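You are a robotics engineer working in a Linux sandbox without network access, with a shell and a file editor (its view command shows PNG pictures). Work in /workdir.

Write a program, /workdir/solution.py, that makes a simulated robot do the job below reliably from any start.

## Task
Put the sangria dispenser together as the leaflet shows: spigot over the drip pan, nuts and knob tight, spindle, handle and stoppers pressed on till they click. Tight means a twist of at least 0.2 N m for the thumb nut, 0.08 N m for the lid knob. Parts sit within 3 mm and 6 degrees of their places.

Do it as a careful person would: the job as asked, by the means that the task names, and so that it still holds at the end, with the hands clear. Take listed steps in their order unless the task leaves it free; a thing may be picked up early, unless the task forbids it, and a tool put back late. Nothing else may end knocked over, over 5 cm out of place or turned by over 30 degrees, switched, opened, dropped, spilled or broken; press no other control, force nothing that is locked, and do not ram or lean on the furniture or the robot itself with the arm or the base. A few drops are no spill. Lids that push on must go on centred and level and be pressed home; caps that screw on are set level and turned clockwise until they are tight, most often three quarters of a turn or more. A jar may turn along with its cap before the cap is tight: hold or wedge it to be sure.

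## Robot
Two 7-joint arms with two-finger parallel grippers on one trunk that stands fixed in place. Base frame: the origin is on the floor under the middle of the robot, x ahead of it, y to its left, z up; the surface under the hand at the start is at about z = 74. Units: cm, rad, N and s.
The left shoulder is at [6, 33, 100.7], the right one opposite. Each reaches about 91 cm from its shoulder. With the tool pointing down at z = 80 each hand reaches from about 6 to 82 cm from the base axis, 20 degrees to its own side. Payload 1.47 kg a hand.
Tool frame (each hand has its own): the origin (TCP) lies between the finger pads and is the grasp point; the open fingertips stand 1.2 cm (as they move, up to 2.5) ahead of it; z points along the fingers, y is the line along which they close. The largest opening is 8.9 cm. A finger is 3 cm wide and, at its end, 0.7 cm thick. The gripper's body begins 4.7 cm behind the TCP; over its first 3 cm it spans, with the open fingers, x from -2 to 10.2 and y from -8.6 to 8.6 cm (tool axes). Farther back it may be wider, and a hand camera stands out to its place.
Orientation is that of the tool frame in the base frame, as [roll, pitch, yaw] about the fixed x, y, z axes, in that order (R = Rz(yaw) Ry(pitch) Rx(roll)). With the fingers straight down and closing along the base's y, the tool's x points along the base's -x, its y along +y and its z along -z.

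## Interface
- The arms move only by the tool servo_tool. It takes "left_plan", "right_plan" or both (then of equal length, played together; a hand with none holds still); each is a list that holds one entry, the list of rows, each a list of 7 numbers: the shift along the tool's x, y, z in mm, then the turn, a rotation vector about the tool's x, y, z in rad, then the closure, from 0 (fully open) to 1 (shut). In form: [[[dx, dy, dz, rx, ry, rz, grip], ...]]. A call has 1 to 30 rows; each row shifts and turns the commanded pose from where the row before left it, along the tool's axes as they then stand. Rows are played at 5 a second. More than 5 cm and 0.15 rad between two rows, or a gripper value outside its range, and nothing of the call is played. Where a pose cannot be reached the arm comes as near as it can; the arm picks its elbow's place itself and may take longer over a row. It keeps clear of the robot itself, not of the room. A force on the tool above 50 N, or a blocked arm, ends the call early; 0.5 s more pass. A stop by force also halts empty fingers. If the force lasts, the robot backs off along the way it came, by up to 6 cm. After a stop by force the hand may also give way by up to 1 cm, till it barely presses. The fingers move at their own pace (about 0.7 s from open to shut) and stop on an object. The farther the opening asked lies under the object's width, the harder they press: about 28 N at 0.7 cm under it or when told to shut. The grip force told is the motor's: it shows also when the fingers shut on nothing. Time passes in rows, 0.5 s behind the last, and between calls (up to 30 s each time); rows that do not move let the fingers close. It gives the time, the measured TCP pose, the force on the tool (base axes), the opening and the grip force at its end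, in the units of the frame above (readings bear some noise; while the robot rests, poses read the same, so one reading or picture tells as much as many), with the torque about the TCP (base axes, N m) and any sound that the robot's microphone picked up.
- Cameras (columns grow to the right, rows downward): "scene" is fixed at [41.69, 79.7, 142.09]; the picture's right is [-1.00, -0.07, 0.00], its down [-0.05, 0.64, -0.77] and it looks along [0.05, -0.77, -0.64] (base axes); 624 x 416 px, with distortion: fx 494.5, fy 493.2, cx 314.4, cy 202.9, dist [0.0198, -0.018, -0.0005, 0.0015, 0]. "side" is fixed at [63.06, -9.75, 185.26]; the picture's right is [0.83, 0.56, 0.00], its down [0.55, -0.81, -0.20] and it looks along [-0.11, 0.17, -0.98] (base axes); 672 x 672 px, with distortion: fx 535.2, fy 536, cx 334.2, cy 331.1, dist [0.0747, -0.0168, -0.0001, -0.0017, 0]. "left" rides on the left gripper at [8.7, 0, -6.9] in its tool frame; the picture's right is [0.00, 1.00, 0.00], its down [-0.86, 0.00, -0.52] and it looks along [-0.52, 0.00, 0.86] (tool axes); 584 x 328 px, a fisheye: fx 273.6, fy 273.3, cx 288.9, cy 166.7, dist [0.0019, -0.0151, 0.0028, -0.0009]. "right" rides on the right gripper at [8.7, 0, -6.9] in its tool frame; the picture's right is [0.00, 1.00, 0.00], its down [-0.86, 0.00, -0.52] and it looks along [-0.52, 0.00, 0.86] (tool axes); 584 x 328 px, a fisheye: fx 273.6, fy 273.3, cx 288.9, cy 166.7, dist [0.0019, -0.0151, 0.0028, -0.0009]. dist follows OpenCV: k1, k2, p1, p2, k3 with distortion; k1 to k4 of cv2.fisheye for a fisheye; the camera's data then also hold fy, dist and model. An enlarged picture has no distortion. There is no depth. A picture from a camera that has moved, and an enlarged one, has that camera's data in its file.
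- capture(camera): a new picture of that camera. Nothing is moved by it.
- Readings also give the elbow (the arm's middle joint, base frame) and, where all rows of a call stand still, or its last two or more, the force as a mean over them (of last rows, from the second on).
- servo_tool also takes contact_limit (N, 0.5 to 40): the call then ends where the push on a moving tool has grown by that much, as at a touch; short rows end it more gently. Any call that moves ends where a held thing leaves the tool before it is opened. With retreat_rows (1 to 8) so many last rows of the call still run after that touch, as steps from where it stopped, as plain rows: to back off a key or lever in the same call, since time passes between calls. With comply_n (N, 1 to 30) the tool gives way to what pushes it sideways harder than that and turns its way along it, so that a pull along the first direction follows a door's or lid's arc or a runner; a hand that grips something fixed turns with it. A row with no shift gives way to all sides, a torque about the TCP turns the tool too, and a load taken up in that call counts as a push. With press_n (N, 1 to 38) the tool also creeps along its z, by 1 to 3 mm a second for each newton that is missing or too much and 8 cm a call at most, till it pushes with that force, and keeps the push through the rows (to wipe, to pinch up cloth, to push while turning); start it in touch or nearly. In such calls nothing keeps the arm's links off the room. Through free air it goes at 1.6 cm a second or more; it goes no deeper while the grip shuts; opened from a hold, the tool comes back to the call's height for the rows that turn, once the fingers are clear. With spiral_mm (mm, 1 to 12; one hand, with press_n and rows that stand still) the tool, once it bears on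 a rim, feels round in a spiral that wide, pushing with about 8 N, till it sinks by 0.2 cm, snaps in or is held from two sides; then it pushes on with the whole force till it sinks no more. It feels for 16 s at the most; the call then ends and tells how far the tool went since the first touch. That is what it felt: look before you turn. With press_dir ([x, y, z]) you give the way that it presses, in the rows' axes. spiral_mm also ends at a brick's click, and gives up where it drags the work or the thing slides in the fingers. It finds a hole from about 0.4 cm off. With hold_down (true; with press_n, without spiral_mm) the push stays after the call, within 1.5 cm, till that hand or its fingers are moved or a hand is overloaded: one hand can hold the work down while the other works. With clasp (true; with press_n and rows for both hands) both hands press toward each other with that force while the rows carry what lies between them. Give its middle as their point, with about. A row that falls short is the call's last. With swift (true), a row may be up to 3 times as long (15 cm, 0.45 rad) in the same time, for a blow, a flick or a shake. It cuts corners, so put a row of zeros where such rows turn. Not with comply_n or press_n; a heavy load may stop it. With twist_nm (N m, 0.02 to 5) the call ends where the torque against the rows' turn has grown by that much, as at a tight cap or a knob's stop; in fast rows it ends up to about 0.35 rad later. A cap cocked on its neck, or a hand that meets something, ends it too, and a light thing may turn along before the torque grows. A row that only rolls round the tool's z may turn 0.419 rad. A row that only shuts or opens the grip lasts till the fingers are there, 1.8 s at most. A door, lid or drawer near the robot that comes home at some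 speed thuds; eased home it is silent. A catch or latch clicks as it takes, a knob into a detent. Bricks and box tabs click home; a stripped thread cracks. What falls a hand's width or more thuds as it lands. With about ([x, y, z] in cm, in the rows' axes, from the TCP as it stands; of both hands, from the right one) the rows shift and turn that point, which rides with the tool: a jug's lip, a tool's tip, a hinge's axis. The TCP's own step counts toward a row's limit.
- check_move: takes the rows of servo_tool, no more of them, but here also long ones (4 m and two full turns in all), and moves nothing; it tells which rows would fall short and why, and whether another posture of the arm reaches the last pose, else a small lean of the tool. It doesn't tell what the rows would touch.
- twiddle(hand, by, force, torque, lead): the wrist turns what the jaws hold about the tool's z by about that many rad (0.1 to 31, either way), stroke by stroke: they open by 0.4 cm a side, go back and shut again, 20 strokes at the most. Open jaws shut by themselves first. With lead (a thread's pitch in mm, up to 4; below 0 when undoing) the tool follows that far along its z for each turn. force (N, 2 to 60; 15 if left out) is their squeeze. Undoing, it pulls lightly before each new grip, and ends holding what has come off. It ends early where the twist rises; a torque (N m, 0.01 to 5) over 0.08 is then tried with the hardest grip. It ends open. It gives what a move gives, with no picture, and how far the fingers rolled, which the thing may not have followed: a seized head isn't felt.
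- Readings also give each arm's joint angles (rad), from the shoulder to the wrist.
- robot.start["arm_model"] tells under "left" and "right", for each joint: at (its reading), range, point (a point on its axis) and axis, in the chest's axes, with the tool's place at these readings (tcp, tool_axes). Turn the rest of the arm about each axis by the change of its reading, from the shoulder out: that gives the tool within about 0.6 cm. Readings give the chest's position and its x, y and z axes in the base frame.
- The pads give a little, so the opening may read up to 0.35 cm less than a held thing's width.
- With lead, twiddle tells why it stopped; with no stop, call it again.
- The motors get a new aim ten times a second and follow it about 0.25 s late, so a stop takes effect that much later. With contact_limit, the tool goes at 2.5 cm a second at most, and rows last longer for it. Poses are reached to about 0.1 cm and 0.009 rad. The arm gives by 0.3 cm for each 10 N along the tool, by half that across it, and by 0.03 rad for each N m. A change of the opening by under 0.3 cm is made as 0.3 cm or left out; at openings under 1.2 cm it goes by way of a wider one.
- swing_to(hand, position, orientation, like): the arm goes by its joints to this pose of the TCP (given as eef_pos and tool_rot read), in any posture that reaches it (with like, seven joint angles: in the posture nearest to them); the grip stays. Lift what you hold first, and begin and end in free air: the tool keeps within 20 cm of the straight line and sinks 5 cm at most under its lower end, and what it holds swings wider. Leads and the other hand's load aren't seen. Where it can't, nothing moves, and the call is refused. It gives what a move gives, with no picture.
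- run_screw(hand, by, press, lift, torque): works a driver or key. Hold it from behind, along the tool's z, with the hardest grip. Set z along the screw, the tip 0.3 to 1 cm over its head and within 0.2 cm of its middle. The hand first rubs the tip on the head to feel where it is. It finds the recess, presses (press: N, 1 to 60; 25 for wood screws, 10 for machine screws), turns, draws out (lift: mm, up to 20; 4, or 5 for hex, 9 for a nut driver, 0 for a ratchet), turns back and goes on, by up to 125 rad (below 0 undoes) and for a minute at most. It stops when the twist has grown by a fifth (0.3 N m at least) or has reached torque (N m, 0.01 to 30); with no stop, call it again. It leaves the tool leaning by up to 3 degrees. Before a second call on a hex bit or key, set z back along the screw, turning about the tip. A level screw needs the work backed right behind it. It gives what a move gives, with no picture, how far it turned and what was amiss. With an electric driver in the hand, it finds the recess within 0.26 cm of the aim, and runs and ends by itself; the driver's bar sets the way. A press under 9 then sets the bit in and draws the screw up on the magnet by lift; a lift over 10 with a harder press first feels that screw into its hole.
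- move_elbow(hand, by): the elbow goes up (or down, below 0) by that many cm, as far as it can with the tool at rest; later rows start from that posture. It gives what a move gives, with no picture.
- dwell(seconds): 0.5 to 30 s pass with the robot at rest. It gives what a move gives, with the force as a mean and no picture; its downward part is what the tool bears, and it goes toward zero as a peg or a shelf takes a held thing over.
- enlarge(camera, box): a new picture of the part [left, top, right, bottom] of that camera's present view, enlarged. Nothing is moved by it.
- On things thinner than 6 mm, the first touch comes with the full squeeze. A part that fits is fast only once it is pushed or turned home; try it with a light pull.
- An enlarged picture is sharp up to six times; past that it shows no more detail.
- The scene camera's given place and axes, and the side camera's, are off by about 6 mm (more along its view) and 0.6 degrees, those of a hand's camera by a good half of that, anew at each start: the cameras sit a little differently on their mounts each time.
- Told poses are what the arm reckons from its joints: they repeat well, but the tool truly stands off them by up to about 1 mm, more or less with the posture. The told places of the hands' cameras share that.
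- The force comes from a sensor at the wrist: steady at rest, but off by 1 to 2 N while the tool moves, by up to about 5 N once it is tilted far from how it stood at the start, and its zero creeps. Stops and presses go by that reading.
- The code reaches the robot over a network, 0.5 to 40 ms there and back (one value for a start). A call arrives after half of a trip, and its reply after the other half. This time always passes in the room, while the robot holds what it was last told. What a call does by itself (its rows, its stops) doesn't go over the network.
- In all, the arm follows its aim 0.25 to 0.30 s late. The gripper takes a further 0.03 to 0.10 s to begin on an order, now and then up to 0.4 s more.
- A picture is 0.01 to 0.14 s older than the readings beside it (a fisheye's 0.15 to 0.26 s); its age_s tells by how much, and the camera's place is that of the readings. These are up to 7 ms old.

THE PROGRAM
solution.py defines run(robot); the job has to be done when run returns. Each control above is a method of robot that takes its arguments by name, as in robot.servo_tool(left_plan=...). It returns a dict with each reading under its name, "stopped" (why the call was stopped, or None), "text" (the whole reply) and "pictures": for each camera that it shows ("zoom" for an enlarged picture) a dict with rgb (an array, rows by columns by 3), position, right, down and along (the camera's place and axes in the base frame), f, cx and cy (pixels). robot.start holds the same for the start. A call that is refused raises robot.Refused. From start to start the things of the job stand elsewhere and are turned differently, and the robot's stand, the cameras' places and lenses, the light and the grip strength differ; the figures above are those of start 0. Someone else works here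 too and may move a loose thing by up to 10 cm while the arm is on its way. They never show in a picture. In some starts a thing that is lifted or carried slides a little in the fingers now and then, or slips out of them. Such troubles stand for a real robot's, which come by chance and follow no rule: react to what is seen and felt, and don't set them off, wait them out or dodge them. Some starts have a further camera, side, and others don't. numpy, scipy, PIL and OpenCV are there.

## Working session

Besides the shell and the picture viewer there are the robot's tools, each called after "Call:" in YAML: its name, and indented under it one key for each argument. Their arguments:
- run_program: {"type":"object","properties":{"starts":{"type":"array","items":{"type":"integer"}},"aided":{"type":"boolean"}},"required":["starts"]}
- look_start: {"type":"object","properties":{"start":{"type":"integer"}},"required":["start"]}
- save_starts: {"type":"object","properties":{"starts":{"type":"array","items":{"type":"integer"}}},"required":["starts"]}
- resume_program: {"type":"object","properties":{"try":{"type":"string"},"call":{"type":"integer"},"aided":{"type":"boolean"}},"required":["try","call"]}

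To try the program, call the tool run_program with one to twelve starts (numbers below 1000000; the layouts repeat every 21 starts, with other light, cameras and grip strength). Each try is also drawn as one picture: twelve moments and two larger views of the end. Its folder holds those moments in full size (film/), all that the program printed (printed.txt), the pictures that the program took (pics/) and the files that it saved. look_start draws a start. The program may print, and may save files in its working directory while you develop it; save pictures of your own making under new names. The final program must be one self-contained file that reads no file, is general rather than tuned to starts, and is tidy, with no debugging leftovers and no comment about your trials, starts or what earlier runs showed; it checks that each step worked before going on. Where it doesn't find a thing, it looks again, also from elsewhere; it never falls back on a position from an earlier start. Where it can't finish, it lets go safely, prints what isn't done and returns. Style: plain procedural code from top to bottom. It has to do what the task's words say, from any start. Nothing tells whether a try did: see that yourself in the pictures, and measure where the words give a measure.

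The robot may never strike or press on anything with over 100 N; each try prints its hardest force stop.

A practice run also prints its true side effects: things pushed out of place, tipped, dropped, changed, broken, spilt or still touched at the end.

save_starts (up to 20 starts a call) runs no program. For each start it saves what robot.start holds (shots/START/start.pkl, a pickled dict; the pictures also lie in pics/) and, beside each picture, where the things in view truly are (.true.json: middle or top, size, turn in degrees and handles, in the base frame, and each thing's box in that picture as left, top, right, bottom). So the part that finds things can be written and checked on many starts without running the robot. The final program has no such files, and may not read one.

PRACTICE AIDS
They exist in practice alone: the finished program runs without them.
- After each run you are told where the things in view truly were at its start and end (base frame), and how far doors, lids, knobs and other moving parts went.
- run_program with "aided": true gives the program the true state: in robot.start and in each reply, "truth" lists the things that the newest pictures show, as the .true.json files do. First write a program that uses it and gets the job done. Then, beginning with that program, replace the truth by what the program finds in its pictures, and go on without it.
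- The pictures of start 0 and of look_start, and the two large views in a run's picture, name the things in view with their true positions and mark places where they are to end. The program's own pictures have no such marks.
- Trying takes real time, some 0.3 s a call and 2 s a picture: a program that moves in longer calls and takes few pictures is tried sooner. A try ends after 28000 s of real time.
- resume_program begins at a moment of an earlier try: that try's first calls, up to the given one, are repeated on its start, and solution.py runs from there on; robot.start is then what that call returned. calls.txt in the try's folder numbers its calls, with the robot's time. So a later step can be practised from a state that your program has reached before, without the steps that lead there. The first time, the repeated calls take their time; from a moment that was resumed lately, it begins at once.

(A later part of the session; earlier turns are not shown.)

```bash
cd /workdir && cat src/d_vision.py src/e_hand.py
```

```text
# ---------------------------------------------------------------- fitting parts to pictures

def make_view(hand, picture):
    axes = Rotation.from_matrix(np.array([picture[k] for k in ("right", "down", "along")]).T).as_matrix()
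    told = frame(picture["position"])
    told[:3, :3] = axes
    rgb = cv2.GaussianBlur(np.asarray(picture["rgb"], np.float32), (0, 0), 0.8)
    return dict(hand=hand, told=told, rgb=rgb, log=np.log(rgb + 25), f=picture["f"],
                centre=np.array([picture["cx"], picture["cy"]]), blinds=[])


def camera(view):
    mount = state[view["hand"]]["mount"]
    return view["told"] @ frame(mount[:3], mount[3:])


def project(view, points):
    local = apply(inverse(camera(view)), points)
    return local[..., :2] / np.maximum(local[..., 2:], 1e-3) * view["f"] + view["centre"]


def sample(image, pixels):
    pixels = np.asarray(pixels, np.float32)
    return cv2.remap(image, pixels[..., 0], pixels[..., 1], cv2.INTER_LINEAR, borderMode=cv2.BORDER_REPLICATE)


def in_picture(view, pixels, border=4):
    return ((pixels > border) & (pixels < np.array(view["rgb"].shape[1::-1]) - 1 - border)).all(-1)


def in_sight(points, eye, solids):
    """Which points no solid hides from the eye."""
    far = np.linalg.norm(eye - points, axis=1)[:, None]
    steps = np.clip(np.hstack([0 * far + np.linspace(0.35, 5, 32) ** 2, far - np.arange(8, 15, 0.6)]), 0.12, far - 1)
    rays = points[:, None] + unit(eye - points)[:, None] * steps[..., None]
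    return distance(rays, solids, 0.1).min(1) > -0.015


def shown_edges(parts, view, others):
    """The edge points of some parts that a view can show, and their directions."""
    eye = camera(view)[:3, 3]
    points, ways = [], []
    for part in parts:
        spacing = 5 * np.linalg.norm(eye - part["pose"][:3, 3]) / view["f"]
        own = edges(part["kind"], apply(inverse(part["pose"]), eye), spacing)
        points.append(apply(part["pose"], own[0]))
        ways.append(own[1] @ part["pose"][:3, :3].T)
    points, ways = np.vstack(points), np.vstack(ways)
    seen = in_picture(view, project(view, points))
    seen[seen] = in_sight(points[seen], eye, solids_of(parts + others, ["solids"]) + view["blinds"])
    return points[seen], ways[seen]


def edge_normals(view, points, ways):
    """Where edge points lie in a view, and the directions across their edges."""
    pixels = project(view, points)
    return pixels, unit(project(view, points + 0.01 * ways) - pixels)[:, ::-1] * [-1, 1]


def edge_profiles(view, pixels, normals, reach):
    """Searches across each edge point: the strength of the edges met, by half pixels, and their exact places."""
    steps = np.arange(-2 * reach - 3, 2 * reach + 4) / 2
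    line = pixels[:, None] + steps[:, None] * normals[:, None]
    shade = sum(sample(view["log"], line + k * normals[:, None, ::-1] * [-1, 1]) for k in (-2, 0, 2)) / 3
    slope = np.linalg.norm(shade[:, 4:] - shade[:, :-4], axis=2) / 2
    before, here, after = slope[:, :-2], slope[:, 1:-1], slope[:, 2:]
    strength = ((here >= before) & (here > after)) * here ** 2 / (here ** 2 + 0.02 ** 2)
    place = steps[3:-3] + 0.25 * np.clip((before - after) / np.minimum(before - 2 * here + after, -1e-6), -1, 1)
    return strength * in_picture(view, line[:, 3:-3], 2), place


def edge_slopes(view, points, normals, pivot):
    """How many pixels edge points move across their edges with a shift and a turn in the pivot's axes."""
    eye = camera(view)
    local = apply(inverse(eye), points)
    pull = np.column_stack([normals, -(normals * local[:, :2]).sum(1) / local[:, 2]]) * view["f"] / local[:, 2:]
    pull = pull @ eye[:3, :3].T @ pivot[:3, :3]
    return np.hstack([pull, np.cross(apply(inverse(pivot), points), pull)])


def fit(parts, views, others, spread, pivot=None):
    """Moves some parts as one till their edges meet those in the views.

    Gives the first one's pose and the share of the edges that do. spread tells how far the parts may be off,
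    as a shift and a turn in the pivot's axes.
    """
    pose = parts[0]["pose"]
    pivot = frame(extent(parts[0])[0]) if pivot is None else pivot
    spread = np.asarray(spread) + 1e-6
    total = np.zeros(6)
    random = np.random.default_rng(0)
    for number, scatter in enumerate((1.5, 0.7, 0.3, 0.1, 0, 0, 0)):
        if number % 2 == 0:
            moved = [new_part(part["kind"], pose @ inverse(parts[0]["pose"]) @ part["pose"]) for part in parts]
            shown = [(view, *shown_edges(moved, view, others)) for view in views]
            shown = [entry for entry in shown if len(entry[1])]
            if sum(len(entry[1]) for entry in shown) < 15:
                return pose, 0.0
        since = pose @ inverse(moved[0]["pose"])
        placed = [(view, apply(since, points), ways @ since[:3, :3].T) for view, points, ways in shown]
        placed = [(view, points, *edge_normals(view, points, ways)) for view, points, ways in placed]
        slopes = np.vstack([edge_slopes(view, points, normals, pivot) for view, points, _, normals in placed])
        trials = random.uniform(-scatter, scatter, (1200 if scatter else 1, 6)) * spread
        trials[0] = 0
        moves = trials @ slopes.T
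        reach = int(np.clip(np.percentile(np.abs(moves[:50]), 99), 3, 70))
        profiles = [edge_profiles(view, pixels, normals, reach) for view, _, pixels, normals in placed]
        strength, place = (np.vstack([profile[i] for profile in profiles]) for i in (0, 1))
        rows = np.arange(len(strength))
        if scatter:
            blur = max(2.0, reach / 5)
            merit = ndimage.gaussian_filter1d(ndimage.maximum_filter1d(strength, int(blur) * 2 + 1), blur / 2)
            merit = merit[rows, np.clip(np.rint(2 * (moves + reach)).astype(int), 0, 4 * reach)].mean(1)
            step = trials[np.argmax(merit - 0.005 * (((total + trials) / spread) ** 2).sum(1))]
        else:
            best = np.argmax(strength * np.exp(-0.5 * (place / 2.5) ** 2), axis=1)
            weight, miss, step = strength[rows, best], place[rows, best], np.zeros(6)
            for _ in range(6):
                trust = weight / (1 + ((miss - slopes @ step) / 1.5) ** 2) ** 2
                step = np.linalg.solve(slopes.T @ (slopes * trust[:, None]) + np.diag(4 / spread ** 2),
                                       slopes.T @ (trust * miss) - 4 * total / spread ** 2)
        total += step
        pose = pivot @ frame(step[:3], step[3:]) @ inverse(pivot) @ pose
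        pivot = pivot @ frame(step[:3])
    return pose, float(np.mean(weight * np.exp(-0.5 * ((miss - slopes @ step) / 1.2) ** 2)))


def calibrate(hand, base, views):
    """Fits the mount of a hand's camera so that its views of the base agree. Gives how far each is off."""
    prior = np.diag(np.array([1, 1, 0.1, 0.001, 0.001, 1, 0.4, 0.4, 0.5, 0.007, 0.007, 0.007]) ** -2.0)
    for spread in ([0.5, 0.5, 0.5, 0.004, 0.004, 0.015], [0.2, 0.2, 0.2, 0.005, 0.005, 0.008]):
        pivot, blocks = frame(base["pose"][:3, 3]), []
        for view in views:
            pose, quality = fit([base], [view], [], spread)
            points, ways = shown_edges([base], view, [])
            if quality > 0.45 and len(points) > 150:
                pixels, normals = edge_normals(view, points, ways)
                fitted = project(view, apply(pose @ inverse(base["pose"]), points))
                block = np.column_stack([edge_slopes(view, points, normals, pivot),
                                         -edge_slopes(view, points, normals, camera(view)),
                                         ((fitted - pixels) * normals).sum(1)])
                blocks.append(block * np.linalg.norm((view["told"] - pivot)[:3, 3]) / view["f"] / len(points) ** 0.5)
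        if len(blocks) < 2:
            return np.ones(1)
        total = np.r_[0, 0, base["pose"][2, 3] - TABLE, rotvec(base["pose"] @ inverse(level(base["pose"]))), state[hand]["mount"]]
        misses = np.zeros(len(blocks))
        for _ in range(4):
            rows = np.vstack([block / np.hypot(0.02, miss / 3) for block, miss in zip(blocks, misses)])
            step = np.linalg.solve(rows[:, :12].T @ rows[:, :12] + prior, rows[:, :12].T @ rows[:, 12] - prior @ total)
            misses = np.array([np.linalg.norm(block @ np.r_[step, -1]) for block in blocks])
        base["pose"] = pivot @ frame(step[:3], step[3:6]) @ inverse(pivot) @ base["pose"]
        state[hand]["mount"] = (total + step)[6:]
    return misses


# ---------------------------------------------------------------- finding parts on the table

def silhouette(view, solids):
    """Which pixels of a view some solids cover."""
    mask = np.zeros(view["rgb"].shape[:2], np.uint8)
    for pose, shape in solids:
        points = apply(pose, np.vstack(rims(shape)))
        points = np.linspace(points, np.roll(points, 1, 0), 8).reshape(-1, 3)
        points = points[apply(inverse(camera(view)), points)[:, 2] > 2]
        if len(points) > 2:
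            corners = np.clip(project(view, points), -30000, 30000).astype(np.int32)
            cv2.fillConvexPoly(mask, cv2.convexHull(corners), 1)
    return mask


def ramp(value, low, high):
    return np.clip((value - low) / (high - low), 0, 1)


def colour_map(view, colour):
    """How well each pixel has a colour, judged against the table's own in that view."""
    top = silhouette(view, solids_of(state["table"], ["marks"])) > silhouette(view, view["blinds"])
    pixels, darker = (view["rgb"][top][::7], 50) if top.sum() > 1000 else (view["rgb"].reshape(-1, 3)[::7], 85)
    white = np.median(pixels[pixels.sum(1) >= np.percentile(pixels.sum(1), darker)], axis=0)
    red, green, blue = np.moveaxis(np.log((view["rgb"] + 6) / (white + 6)), -1, 0)
    warm, yellow, light = red - green, green - blue, (red + green + blue) / 3
    plain = ramp(np.hypot(warm, yellow), 0.4, 0.2)
    return np.float32({
        "wood": lambda: ramp(warm, 0.2, 0.35) * ramp(yellow - 0.3 * warm, -0.05, 0.1) * ramp(yellow - warm, 0.5, 0.25),
        "brass": lambda: np.maximum(ramp(yellow - np.maximum(warm, 0), 0.1, 0.35), 0.8 * ramp(light, 0.1, 0.3)),
        "red": lambda: ramp(warm, 0.3, 0.5) * ramp(yellow - 0.3 * warm, 0.05, -0.1),
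        "blue": lambda: ramp(blue - red, 0.4, 0.7),
        "black": lambda: plain * ramp(light, -0.55, -0.9),
        "grey": lambda: plain * ramp(light, -0.25, -0.45),
        "steel": lambda: plain,
        "pale": lambda: 2 * ramp(np.hypot(warm, yellow), 0.2, 0.1) * ramp(light, -0.6, -0.35) - 0.6,
    }[colour]())


def plan_view(views, height, grid, colour):
    """The views' mean edge directions and colour on a level plane, where no known part hides it."""
    coarse = grid.shape[1::-1]
    if grid[1, 0, 0] - grid[0, 0, 0] > 0.2:
        grid = cv2.resize(grid, None, fx=2, fy=2)
    total = np.zeros((*grid.shape[:2], 3), np.float32)
    count = np.zeros(grid.shape[:2], np.float32)
    for view in views:
        pixels = project(view, np.dstack([grid, np.full(grid.shape[:2], TABLE + height)]))
        free = in_picture(view, pixels) * (1 - sample(view["known"], pixels))
        shade = sample(view["log"], pixels)
        dx, dy = cv2.Sobel(shade, -1, 0, 1) / 8, cv2.Sobel(shade, -1, 1, 0) / 8
        xx, yy, xy = (cv2.transform(product, np.ones((1, 3))) for product in (dx * dx, dy * dy, dx * dy))
        energy = xx + yy + 0.03 ** 2
        tint = sample(view["tint"], pixels) if colour else 0 * xx
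        total += np.dstack([(xx - yy) / energy, 2 * xy / energy, tint]) * free[..., None]
        count += free
    return cv2.resize(total / (count[..., None] + 0.2), coarse, interpolation=cv2.INTER_AREA)


def candidates(kind, rest, views, area, count):
    """The likeliest places of a part that rests in a given way, best first, within an area (x0, x1, y0, y1)."""
    shape = KINDS[kind]
    points, ways = edges(kind, apply(inverse(rest), [0, 0.01, 1000]), 0.1)
    points, ways = apply(rest, points), ways @ rest[:3, :3].T
    solids = solids_of([new_part(kind, rest)], ["solids"])
    keep = in_sight(points, np.array([0, 0, 1000]), solids) & (np.abs(ways[:, 2]) < 0.95)
    keep &= (points[:, 2] > 0.5) | (points[:, 2].max() < 0.5)
    points, ways = points[keep], ways[keep]
    size = np.hypot(points[:, 0], points[:, 1]).max()
    pitch = 0.15 if size < 8 else 0.3 if size < 40 else 0.6
    half = int(size / pitch) + 6
    grid = np.dstack(np.meshgrid(np.arange(area[0] - size, area[1] + size, pitch),
                                 np.arange(area[2] - size, area[3] + size, pitch), indexing="ij"))
    for view in views:
        view["tint"] = shape["colour"] and colour_map(view, shape["colour"])
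    layer = np.rint(points[:, 2] / 1.5)
    layers = [k for k in np.unique(layer) if np.mean(layer == k) > 0.025]
    maps = {k: plan_view(views, np.median(points[layer == k, 2]), grid, shape["colour"]) for k in layers}
    main = max(layers, key=lambda k: np.sum(layer == k))
    cells = np.dstack(np.meshgrid(*[np.arange(-half, half + 1) * pitch] * 2, indexing="ij"))
    cells = np.dstack([cells, np.full(cells.shape[:2], np.median(points[layer == main, 2]) - 0.15)])
    inside = np.float32(distance(cells, solids or solids_of([new_part(kind, rest)], ["marks"])) < 0)
    span = 2 * np.pi / (shape["fold"] or 1) if shape["fold"] or abs(rest[2, 2]) < 0.9 else 1e-3
    yaws = np.arange(0, shape.get("sway", span / 2), min(0.2, 3.5 * pitch / size))
    yaws = np.r_[yaws, -yaws[1:]]
    scores = []
    for yaw in yaws:
        cell = np.rint(apply(spin(yaw), points)[:, :2] / pitch).astype(int) + half
        twice = 2 * (np.arctan2(ways[:, 1], ways[:, 0]) + yaw)
        score = 0
        for k in layers:
            for channel, value in enumerate((-np.cos(twice), -np.sin(twice))):
                kernel = np.zeros_like(inside)
                np.add.at(kernel, tuple(cell[layer == k].T), value[layer == k] / len(points))
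                score = score + cv2.filter2D(maps[k][..., channel], -1, kernel, borderType=cv2.BORDER_CONSTANT)
        if shape["colour"]:
            kernel = cv2.warpAffine(inside, cv2.getRotationMatrix2D((half, half), np.degrees(yaw), 1), inside.shape)
            score = np.maximum(score, 0) * cv2.filter2D(maps[main][..., 2], -1, kernel / kernel.sum())
        scores.append(score)
    scores = np.array(scores) * ((grid >= area[0::2]) & (grid <= area[1::2])).all(2)
    found = []
    while len(found) < count and scores.max() > 0.05:
        k, i, j = np.unravel_index(scores.argmax(), scores.shape)
        found.append((scores[k, i, j], frame((*grid[i, j], TABLE), (0, 0, yaws[k])) @ rest))
        near, alike = int(1.2 / pitch), np.abs(wrap((yaws - yaws[k]) * 2 * np.pi / span)) < 0.7
        scores[alike, max(i - near, 0):i + near, max(j - near, 0):j + near] = 0
    return found


def paint_known(views, parts):
    """Marks in each view what the fingers and the known parts cover, and the table's edge."""
    solids = solids_of(parts, ["solids"])
    solids += [(part["pose"], disc(0, 2, 5.5)) for part in parts if part["kind"] == "jar"]
    for view in views:
        edge = cv2.morphologyEx(silhouette(view, solids_of(state["table"], ["marks"])), cv2.MORPH_GRADIENT, np.ones((7, 7)))
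        view["known"] = np.float32(cv2.dilate(silhouette(view, solids + view["blinds"]) | edge, np.ones((5, 5))))


def overlaps(part, others):
    """Whether a part would stand inside another one."""
    points = np.vstack([apply(pose, (np.vstack(rims(shape))[::4] + [shape[0], shape[1], (shape[2] + shape[3]) / 2]) / 2)
                        for pose, shape in solids_of([part])])
    filled = [(pose, [*shape[:7], 0, 0]) for pose, shape in solids_of(others)]
    return distance(points, filled).min() < 0


def loose_spread(part, reach):
    """How a part that lies on the table may be off: in x and y, and in its yaw unless it is round."""
    is_round = KINDS[part["kind"]]["fold"] == 0 and abs(part["pose"][2, 2]) > 0.9
    return np.array([reach, reach, 0, 0, 0, 0 if is_round else 0.8 * reach / extent(part)[1]])


def search(kind, views, others, area, rests=None, close=False):
    """The best matches of a kind of part in some views, best first, as (merit, pose, share of edges seen)."""
    paint_known(views, others)
    found = []
    for rest in rests or KINDS[kind].get("rests", [STANDING])[:1]:
        likely = candidates(kind, rest, views, area, 10 if abs(rest[2, 2]) < 0.3 else 5)
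        for score, pose in likely:
            if found and score < 0.5 * likely[0][0]:
                break
            part, quality = new_part(kind, pose), 0.0
            for reach in (0.4, 0.7) if close else (0.4,):
                pose, better = fit([part], views, others, loose_spread(part, reach))
                if better > quality:
                    part["pose"], quality = pose, better
            if kind == "table" or not overlaps(part, others):
                found.append((np.sqrt(score * quality), part["pose"], quality))
    return sorted(found, key=lambda match: -match[0])


# ---------------------------------------------------------------- the robot's shape

CAMERA = frame((8.72, 0, -6.91), (0, -0.543, 0)) @ spin(np.pi / 2)


def tip(width):
    """How far the fingertips stand ahead of the TCP at an opening."""
    return np.sqrt(5.5 ** 2 - (width / 2 - 0.9) ** 2) - 3.0


def finger_solids(tool, width):
    end = tip(width)
    return [(tool, shape) for side in (-1, 1) for shape in (
        slab(end - 3.9, end + 0.05, 1.6, 0.4, y=side * (width / 2 + 0.42)),
        slab(end - 7, end - 0.8, 1.1, 0.8, y=side * (width / 2 + 0.85)),
        slab(end - 9, end - 3.8, 1.2, 2.0, y=side * (width / 2 + 2.2)))]


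def finger_balls(width):
    """Balls (x, y, z, radius) that fill the fingers, in the tool's frame."""
    y, z = width / 2, tip(width)
    one = [(x, y + 0.35, z - 0.35, 0.35) for x in (-1.15, -0.4, 0.4, 1.15)]
    one += [(x, y + out, z, 0) for x in (-1.5, 1.5) for out in (0, 0.7)]
    one += [(x, y + 0.65, z - back, 0.65) for x in (-0.85, 0.85) for back in (1.4, 2.4, 3.4)]
    return np.vstack([one, np.multiply(one, [1, -1, 1, 1])])


def body_balls(width):
    """Balls that fill the knuckles, the gripper's body and its camera."""
    y, z = width / 2, tip(width)
    one = [(x, y + 0.8, z - 4.4, 0.7) for x in (-0.7, 0.7)]
    one += list(np.linspace((0, y + 1.3, z - 4.7, 0.75), (0, 4.6 + 0.35 * width, -4.3 - 0.029 * width ** 2, 1.0), 4))
    one += [(x, side, -5.4, 0.8) for x in (-1.3, 2.1) for side in (1.5, 4.2)]
    one += [(0.4, 3.2, -7.6, 2.5), (0, 1.8, -11, 3.5), (-4.7, 0.9, -8.8, 1.1)]
    middle = [(0.4, 0, -7.2, 2.6), (0, 0, -15, 4.3), (0, 0, -19.5, 4.8), (0, 0, -24.7, 5.5), (-4, 0, -10.8, 2.2),
              (9.4, 0, -8.1, 2.5), (6.5, 0, -10.2, 1.6), (4.2, 0, -11.8, 1.6)]
    return np.vstack([one, np.multiply(one, [1, -1, 1, 1]), middle])


def placed_balls(poses, balls):
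    centres = apply(poses, balls[:, :3])
    return np.concatenate([centres, np.broadcast_to(balls[:, 3:], (*centres.shape[:-1], 1))], -1)


def arm_balls(hand, joints):
    """Balls around the forearm and the elbow, in the base frame, wide enough for the elbow's own sway."""
    arm = state[hand]
    back = unit(arm["axes"][4] * ((arm["points"][3] - arm["points"][4]) @ arm["axes"][4]))
    balls = [(*(arm["points"][4] + length * back), 6.5 + length / 12) for length in (0, 7, 14, 21, 28)]
    return placed_balls(links(hand, joints)[0][..., 3, :, :], np.array(balls + [(*arm["points"][3], 10)]))


def shoulder_balls(hand, joints):
    """Balls around an arm's column and upper arm."""
    shoulder, elbow = state[hand]["points"][0], arm_balls(hand, joints)[-1, :3]
    return at_height(np.vstack([np.linspace(shoulder - 20 * UP, shoulder, 3), np.linspace(shoulder, elbow, 4)]), 11)


def part_points(parts):
    """Points all over some parts, in the base frame."""
    points = []
    for pose, shape in solids_of(parts):
        low, high = rims(shape)
        for share in np.linspace(0, 1, 2 + int((shape[3] - shape[2]) / 2.5)):
            loop = low + share * (high - low)
            points.append(apply(pose, along(np.vstack([loop, loop[:1]]), min(2, shape[4] + 0.3))[0]))
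    return np.vstack(points)


def gap(balls, solids, within=3.0):
    """For each set of balls, how far it keeps from the solids, up to within."""
    if not balls.size:
        return np.zeros(balls.shape[:-2])
    reach = within + balls[..., 3].max()
    return np.minimum((distance(balls[..., :3], solids, reach) - balls[..., 3]).min(-1), within)


def gap_between(balls, others):
    """For each set of balls, how far it keeps from other balls."""
    apart = cdist(balls[..., :3].reshape(-1, 3), others[:, :3]) - others[:, 3]
    return (apart.min(1).reshape(balls.shape[:-1]) - balls[..., 3]).min(-1)
```

```bash
cd /workdir && cat src/f_move.py src/g_survey.py
```

```text
# ---------------------------------------------------------------- moving and looking

def call(name, **arguments):
    """Makes a call and keeps its readings. A held part goes along with its hand."""
    reply = getattr(state["robot"], name)(**arguments)
    state["read"].update(reply, pictures=reply.get("pictures", {}))
    state["heard"] += reply["text"].count("heard: snap") + reply["text"].count("heard: click")
    trace(name, arguments, reply)  # DEV
    for hand in HANDS:
        held = state[hand]["held"]
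        if held:
            move_part(held["part"], tool_pose(hand) @ held["pose"])
            if reading(hand, "width") < max(0.5 * held["width"], held["width"] - 0.8):
                held["width"], held["part"]["lost"] = 0.0, True
                raise Trouble(f"the {held['part']['kind']} slipped out of the fingers")
    return reply


def reading(hand, name):
    return np.array(state["read"][f"{hand}_{name}"], float)


def tool_pose(hand):
    return frame(reading(hand, "eef_pos"), Rotation.from_euler("xyz", reading(hand, "tool_rot")).as_rotvec())


def other(hand):
    return HANDS[hand == "left"]


def family(part):
    """A part and all that is mounted on it."""
    return [part] + [member for child in state["parts"] if child["on"] is part for member in family(child)]


def without(parts, left_out):
    return [part for part in parts if not any(part is one for one in left_out)]


def move_part(part, pose):
    change = pose @ inverse(part["pose"])
    for member in family(part):
        member["pose"] = change @ member["pose"]


def carried(hand):
    return family(state[hand]["held"]["part"]) if state[hand]["held"] else []


def known_parts(*left_out):
    return without([part for part in state["parts"] if not part["lost"]], left_out)


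def obstacles(*left_out):
    return state["room"] + solids_of(known_parts(*left_out))


def robot_balls(hand, joints, width):
    tools = links(hand, joints)[1]
    return np.concatenate([placed_balls(tools, np.vstack([finger_balls(width), body_balls(width)])),
                           arm_balls(hand, joints)], -2)


def whole_arm(hand, joints):
    """Balls around all of an arm and the trunk, as the other arm has to keep clear of them."""
    trunk = [(0, 0, z, 8) for z in range(90, 150, 10)]
    return np.vstack([robot_balls(hand, joints, reading(hand, "width")) + [0, 0, 0, 1], shoulder_balls(hand, joints), trunk])


def load_balls(hand):
    """Points on what a hand carries, in the tool's frame."""
    points = apply(inverse(tool_pose(hand)), part_points(carried(hand))) if carried(hand) else np.zeros((0, 3))
    return at_height(points, 0)


def clearance(hand, joints, other_arm):
    """How far an arm and its load keep from everything else, in each of many postures."""
    balls = np.concatenate([robot_balls(hand, joints, reading(hand, "width")),
                            placed_balls(links(hand, joints)[1], load_balls(hand))], 1)
    return np.minimum(gap(balls, obstacles(*carried(hand))), gap_between(balls, other_arm))


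def swing(hand, goal):
    """Goes straight to a posture, in as many swings as keep the tool near their chords."""
    start = reading(hand, "joint angles")
    ends = links(hand, np.linspace(start, goal, 3))[1][:, :3, 3]
    sag = ends[:, 2].min() < ends[::2, 2].min() - 3
    for joints in np.linspace(start, goal, 2 + int(sag or np.linalg.norm(ends[1] - ends[::2].mean(0)) > 14))[1:]:
        tool = links(hand, joints)[1]
        try:
            reply = call("swing_to", hand=hand, position=tool[:3, 3].tolist(), like=joints.tolist(),
                         orientation=Rotation.from_matrix(tool[:3, :3]).as_euler("xyz").tolist())
        except state["robot"].Refused:
            log("swing refused", hand, start, joints)  # DEV
            move(hand, *links(hand, np.linspace(reading(hand, "joint angles"), joints, 12))[1][1:])
            continue
        if reply["stopped"]:
            raise Trouble(f"a swing was stopped: {reply['stopped']}")


def detours(hand, end):
    """Postures above and behind one end of a way."""
    tool = links(hand, end)[1]
    inward = unit((state[hand]["points"][0] - tool[:3, 3]) * [1, 1, 0])
    aside = np.cross(UP, inward)
    shifts = [high * UP + way for high in (3, 8, 15, 24) for way in (0, 6 * inward, -6 * inward, 6 * aside, -6 * aside)]
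    joints, room = solve(hand, [backed(tool, 6)] + [shifted(tool, by) for by in shifts], end)
    raised = [end + by * np.array([0, -1, 0, 0, 0, 1, 0]) for by in (0.1, 0.25, 0.5)]
    return [*joints[room > 0.03], *raised, np.r_[end[0], state[hand]["home"][1:6], end[6]]]


def route(hand, goal):
    """The quickest clear way to a posture: straight, or by way of raised postures. None if there is none."""
    start = reading(hand, "joint angles")
    other_arm = whole_arm(other(hand), reading(other(hand), "joint angles"))
    stops = np.array([start, goal, state[hand]["home"], *detours(hand, start), *detours(hand, goal)])
    room = clearance(hand, stops, other_arm)
    stops = np.vstack([stops[:2], stops[2:][room[2:] > min(room[:2].min(), 1)]])
    margins = {}

    def margin(a, b):
        """The share of the wanted clearance that a swing keeps. Near the way's ends less is wanted."""
        if (a, b) not in margins:
            steps = np.linspace(stops[a], stops[b], 3 + int(np.abs(stops[a] - stops[b]).max() / 0.025))
            tools = links(hand, steps)[1][:, :3, 3]
            wanted, allowed = np.full(len(steps), 2.5), np.zeros(len(steps))
            for end in (0, 1):
                apart = np.linalg.norm(tools - links(hand, stops[end])[1][:3, 3], axis=1)
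                wanted = np.minimum(wanted, np.clip(room[end] - 0.2, 0.05, 1.5) + 0.15 * apart)
                allowed = np.minimum(allowed, room[end] - 0.3 + 0.15 * apart if end in (a, b) else 0)
            margins[a, b] = ((clearance(hand, steps, other_arm) - allowed) / wanted).min()
        return margins[a, b]

    for share in (1, 0.6, 0.3):
        times = 0.7 + cdist(stops, stops, "chebyshev")
        while (before := dijkstra(times, indices=0, return_predecessors=True)[1])[1] >= 0:
            way = [1]
            while way[0]:
                way.insert(0, before[way[0]])
            swings = sorted(sorted(pair) for pair in zip(way, way[1:]))
            blocked = next((pair for pair in swings if margin(*pair) < share), None)
            if blocked is None:
                return stops[way[1:]]
            times[blocked, blocked[::-1]] = np.inf
    return None


def travel(hand, goal, alone=True):
    """Takes an arm through free air to a posture, the other arm out of its way first."""
    if alone:
        park(other(hand))
    if np.abs(goal - reading(hand, "joint angles")).max() < 0.01:
        return
    stops = route(hand, goal)
    if stops is None:
        raise Trouble(f"the {hand} arm has no clear way")
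    for joints in stops:
        swing(hand, joints)


def park(hand):
    if np.linalg.norm((tool_pose(hand) - links(hand, state[hand]["home"])[1])[:3, 3]) > 2:
        travel(hand, state[hand]["home"], alone=False)


def play(hand, rows, **options):
    """Plays rows on one hand. Only a stop that the options ask for is no trouble."""
    for first in range(0, len(rows), 30):
        plan = [[*map(float, row), state[hand]["grip"]] for row in rows[first:first + 30]]
        reply = call("servo_tool", **{hand + "_plan": [plan]}, **options)
        if reply["stopped"] and not options:
            raise Trouble(f"a move was stopped: {reply['stopped']}")
        if reply["stopped"]:
            break
    return reply


def move(hand, *poses, step=4.0, turn=0.14, **options):
    """Takes the tool through some poses on straight lines. Tells whether a touch or a twist ended it."""
    rows, last = [], tool_pose(hand)
    for pose in poses:
        change = inverse(last) @ pose
        shift, swivel = change[:3, 3], rotvec(change)
        count = int(max(np.linalg.norm(shift) / step, np.linalg.norm(swivel) / turn)) + 1
        rows += [np.r_[10 * shift @ frame(turn=swivel * i / count)[:3, :3], swivel] / count for i in range(count)]
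        last = pose
    stopped = play(hand, rows, **options)["stopped"]
    if not stopped and not options and np.linalg.norm((tool_pose(hand) - last)[:3, 3]) > 1:
        raise Trouble(f"the {hand} arm fell short")
    return bool(stopped)


def centre(hand, point, target):
    """Shifts the tool, without turning it, till a point of its frame is at a target."""
    for _ in range(3):
        miss = target - apply(tool_pose(hand), point)
        if np.linalg.norm(miss * [1, 1, 0.5]) < 0.05:
            break
        move(hand, shifted(tool_pose(hand), miss))


def set_opening(hand, width):
    state[hand]["grip"] = float(np.clip(1 - width / OPEN, 0, 1))
    call("servo_tool", **{hand + "_plan": [[[0, 0, 0, 0, 0, 0, state[hand]["grip"]]]]})


def snap(hand, box):
    view = make_view(hand, call("enlarge", camera=hand, box=[int(edge) for edge in box])["pictures"]["zoom"])
    view["blinds"] = finger_solids(tool_pose(hand), reading(hand, "width"))
    return view


def look(hand, point, radius):
    """An enlarged view of what lies around a point, from where the hand is."""
    if "zoom" not in state["read"].get("pictures", ()):
        call("dwell", seconds=0.5)
    lens = state[hand]["lens"]
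    local = apply(inverse(tool_pose(hand) @ CAMERA), point)
    pixel = [lens["cx"], lens["cy"]] + lens["f"] * np.arccos(unit(local)[2]) * unit(local[:2])
    half = int(np.clip(lens["f"] * np.arctan(radius / np.linalg.norm(local)), 50, 150))
    pixel = np.clip(np.rint(pixel), half, np.array(lens["rgb"].shape[1::-1]) - half)
    return snap(hand, np.r_[pixel - half, pixel + half])


def viewpoints(hand, point, far, seen):
    """Postures that have a point in clear sight from so far away, best first, with their costs and tool poses."""
    leans = np.repeat([-0.1, 0.2, 0.45, 0.7, 0.95, 1.2], 16)
    tools = np.array([pointing(i * np.pi / 8, lean) for i, lean in enumerate(leans)])
    sight = (tools @ CAMERA @ frame(turn=(0.2, 0, 0)))[:, :3, 2]
    tools = shifted(tools, point - far * sight - (tools @ CAMERA)[:, :3, 3])
    joints, room = solve(hand, tools)
    solids = solids_of(known_parts(*seen, *carried(hand)))
    rays = point - sight[:, None] * np.linspace(3, far, 30)[:, None]
    cost = np.arccos(-sight[:, 2]) + 0.08 * np.abs(joints - reading(hand, "joint angles")).max(1)
    cost += 2 * (1 - distance(rays, solids, 2.0).min(1) / 2)
    cost += 2 * ramp(apply(tools, [0, 0, -24.7])[:, 0], 15, 0)
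    fits = (room > 0.1) & (clearance(hand, joints, whole_arm(other(hand), state[other(hand)]["home"])) > 2.5)
    return [(cost[i], hand, joints[i], tools[i]) for i in np.argsort(cost) if fits[i]]


def look_around(point, radius, count, hands=HANDS, seen=(), unlike=()):
    """Views of a place from several sides."""
    far = np.clip(18 + 2 * radius, 24, 45)
    options = [option for hand in hands for option in viewpoints(hand, point, far, seen)]
    views = []
    for _ in range(min(count, len(options))):
        taken = [unit(camera(view)[:3, 3] - point) for view in [*unlike, *views]]
        costs = [cost + sum(3 * max(0, 0.6 - np.linalg.norm(unit((tool @ CAMERA)[:3, 3] - point) - way)) for way in taken)
                 + 0.5 * (bool(views) and hand != views[-1]["hand"]) for cost, hand, _, tool in options]
        _, hand, joints, _ = options.pop(int(np.argmin(costs)))
        travel(hand, joints)
        views.append(look(hand, point, radius))
    return views


# ---------------------------------------------------------------- knowing where things are

LOOSE = ["shelf", "lid", "basket", "leg", "leg", "leg", "leg", "blue stopper", "red stopper", "ice tube", "pan",
         "nut", "nut", "nut", "nut", "knob", "grate", "handle", "jar", "spindle"]


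def named(kind):
    return [part for part in state["parts"] if part["kind"] == kind]


def table_area(point=None, reach=0.0):
    """The table's top, or its part around a point, as (x0, x1, y0, y1)."""
    middle = state["table"][0]["pose"][:2, 3]
    low, high = middle - [32.3, 41.4], middle + [27, 41.4]
    if point is not None:
        low, high = np.clip(point[:2] - reach, low, high - 1), np.clip(point[:2] + reach, low + 1, high)
    return np.array([low[0], high[0], low[1], high[1]])


def overview():
    """Views of the whole table, from high above it."""
    views = []
    for x, lean in ((46, 0.1), (55, 0.6)):
        for hand, y in zip(HANDS, (22, -22)):
            travel(hand, solve(hand, shifted(pointing(0, lean), [x, y, 118]))[0][0], alone=False)
            call("dwell", seconds=0.5)
            views += [snap(hand, [left, 0, left + 250, 250]) for left in (55, 275)]
    return views


def find_fixture(kind, views, area):
    found = search(kind, views, state["parts"], area)
    if not found:
        raise Trouble(f"the {kind} is not to be seen")
    return new_part(kind, found[0][1])


def survey():
    """Finds the table and the base, fits the cameras' mounts on the base, then finds the loose parts."""
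    floor = (np.eye(4), slab(0, TABLE, 300, 300))
    state.update(parts=[], table=[], reserved=[], room=[floor, (np.eye(4), slab(TABLE, TABLE + 17, 300, 300))])
    views = overview()
    state["table"] = [find_fixture("table", views, np.array([40, 85, -25, 25]))]
    table = state["table"][0]["pose"]
    for kind in ("leaflet", "base"):
        state["parts"].append(find_fixture(kind, views, table_area()))
    base = named("base")[0]
    poses = []
    for hand in HANDS:
        views += look_around(base["pose"][:3, 3] + 3 * UP, 12, 4, [hand], [base])
        fitted = dict(base)
        if np.median(calibrate(hand, fitted, [view for view in views if view["hand"] == hand])) > 0.15:
            raise Trouble(f"the {hand} camera's views of the base do not agree")
        poses.append(fitted["pose"])
        log("calib", hand, fitted["pose"][:3, 3], yaw_of(fitted["pose"]), state[hand]["mount"])  # DEV
    base["pose"] = frame((*np.mean(poses, axis=0)[:2, 3], TABLE), (0, 0, yaw_of(sum(poses))))
    doubtful = []
    for kind in LOOSE:
        found = search(kind, views, known_parts(), table_area())
        part = new_part(kind, found[0][1] if found else np.eye(4))
        part["lost"] = not found or found[0][0] < 0.2
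        log("found", kind, [(np.round(f[1][:2, 3], 1).tolist(), round(float(f[0]), 2), round(f[2], 2)) for f in found[:3]])  # DEV
        state["parts"].append(part)
        if part["lost"] or found[0][0] < 0.45 or abs(part["pose"][2, 2]) < 0.9:
            doubtful.append(part)
    state["room"] = [floor, (table, slab(0, 150, 20, 300, x=53))]
    state["room"] += [(table, slab(0, high, 33, 50, y=side * far)) for side in (-1, 1) for high, far in ((3.5, 97), (10, 103))]
    for part in doubtful:
        locate(part, views)


def recognise(part, views, area, rests):
    """Notes the pose of a part if some close views show it within an area. Tells whether they do."""
    found = search(part["kind"], views, known_parts(*family(part)), area, rests, close=True) if views else []
    found.sort(key=lambda match: -match[0] * match[2])
    log("confirm", part["kind"], area[::2] + 4, len(views), [(np.round(f[1][:2, 3], 1).tolist(), np.round(f[1][:2, 2], 1).tolist(), round(float(f[0]), 2), round(f[2], 2)) for f in found[:2]])  # DEV
    part["lost"] = not (found and found[0][0] > 0.25 and found[0][2] > 0.42)
    if not part["lost"]:
        fold = KINDS[part["kind"]]["fold"] or 1
        poses = [found[0][1] @ spin(2 * np.pi * i / fold) for i in range(fold)]
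        move_part(part, max(poses, key=lambda pose: pose[:3, 0] @ part["pose"][:3, 0]))
    return not part["lost"]


def confirm(part, pose, rests):
    """Looks closely at a likely place of a part. Tells whether it is there."""
    middle, radius = extent(new_part(part["kind"], pose))
    state["parts"].append(new_part(part["kind"], pose))
    try:
        views = look_around(middle, radius + 3, 2, seen=state["parts"][-1:])
    finally:
        state["parts"].pop()
    return recognise(part, views, table_area(middle, 4), rests)


def locate(part, views=None):
    """Finds a loose part: in the views at hand or around its last place, then anywhere on the table."""
    kind, last = part["kind"], extent(part)[0]
    part["lost"] = True
    rests = KINDS[kind].get("rests", [STANDING])
    tried = []
    for attempt in range(3):
        area = table_area()
        if attempt == 0 and views:
            shown, ways = views, rests[:1]
        elif attempt == 0:
            shown, ways, area = look_around(np.r_[last[:2], TABLE + 2], 16, 2), rests, table_area(last, 16)
        elif attempt == 1:
            shown, ways = overview(), rests
        else:
            shown = [view for x in np.linspace(*area[:2], 5)[1::2] for y in np.linspace(*area[2:], 7)[1::2]
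                     for view in look_around(np.array([x, y, TABLE]), 20, 1)]
        for _, pose, _ in search(kind, shown, known_parts(*family(part)), area, ways)[:3] if shown else []:
            if all(np.linalg.norm(pose[:3, 3] - place) > 3 for place in tried):
                if confirm(part, pose, ways):
                    return
                tried.append(pose[:3, 3])
    raise Trouble(f"the {kind} is not to be found")
```

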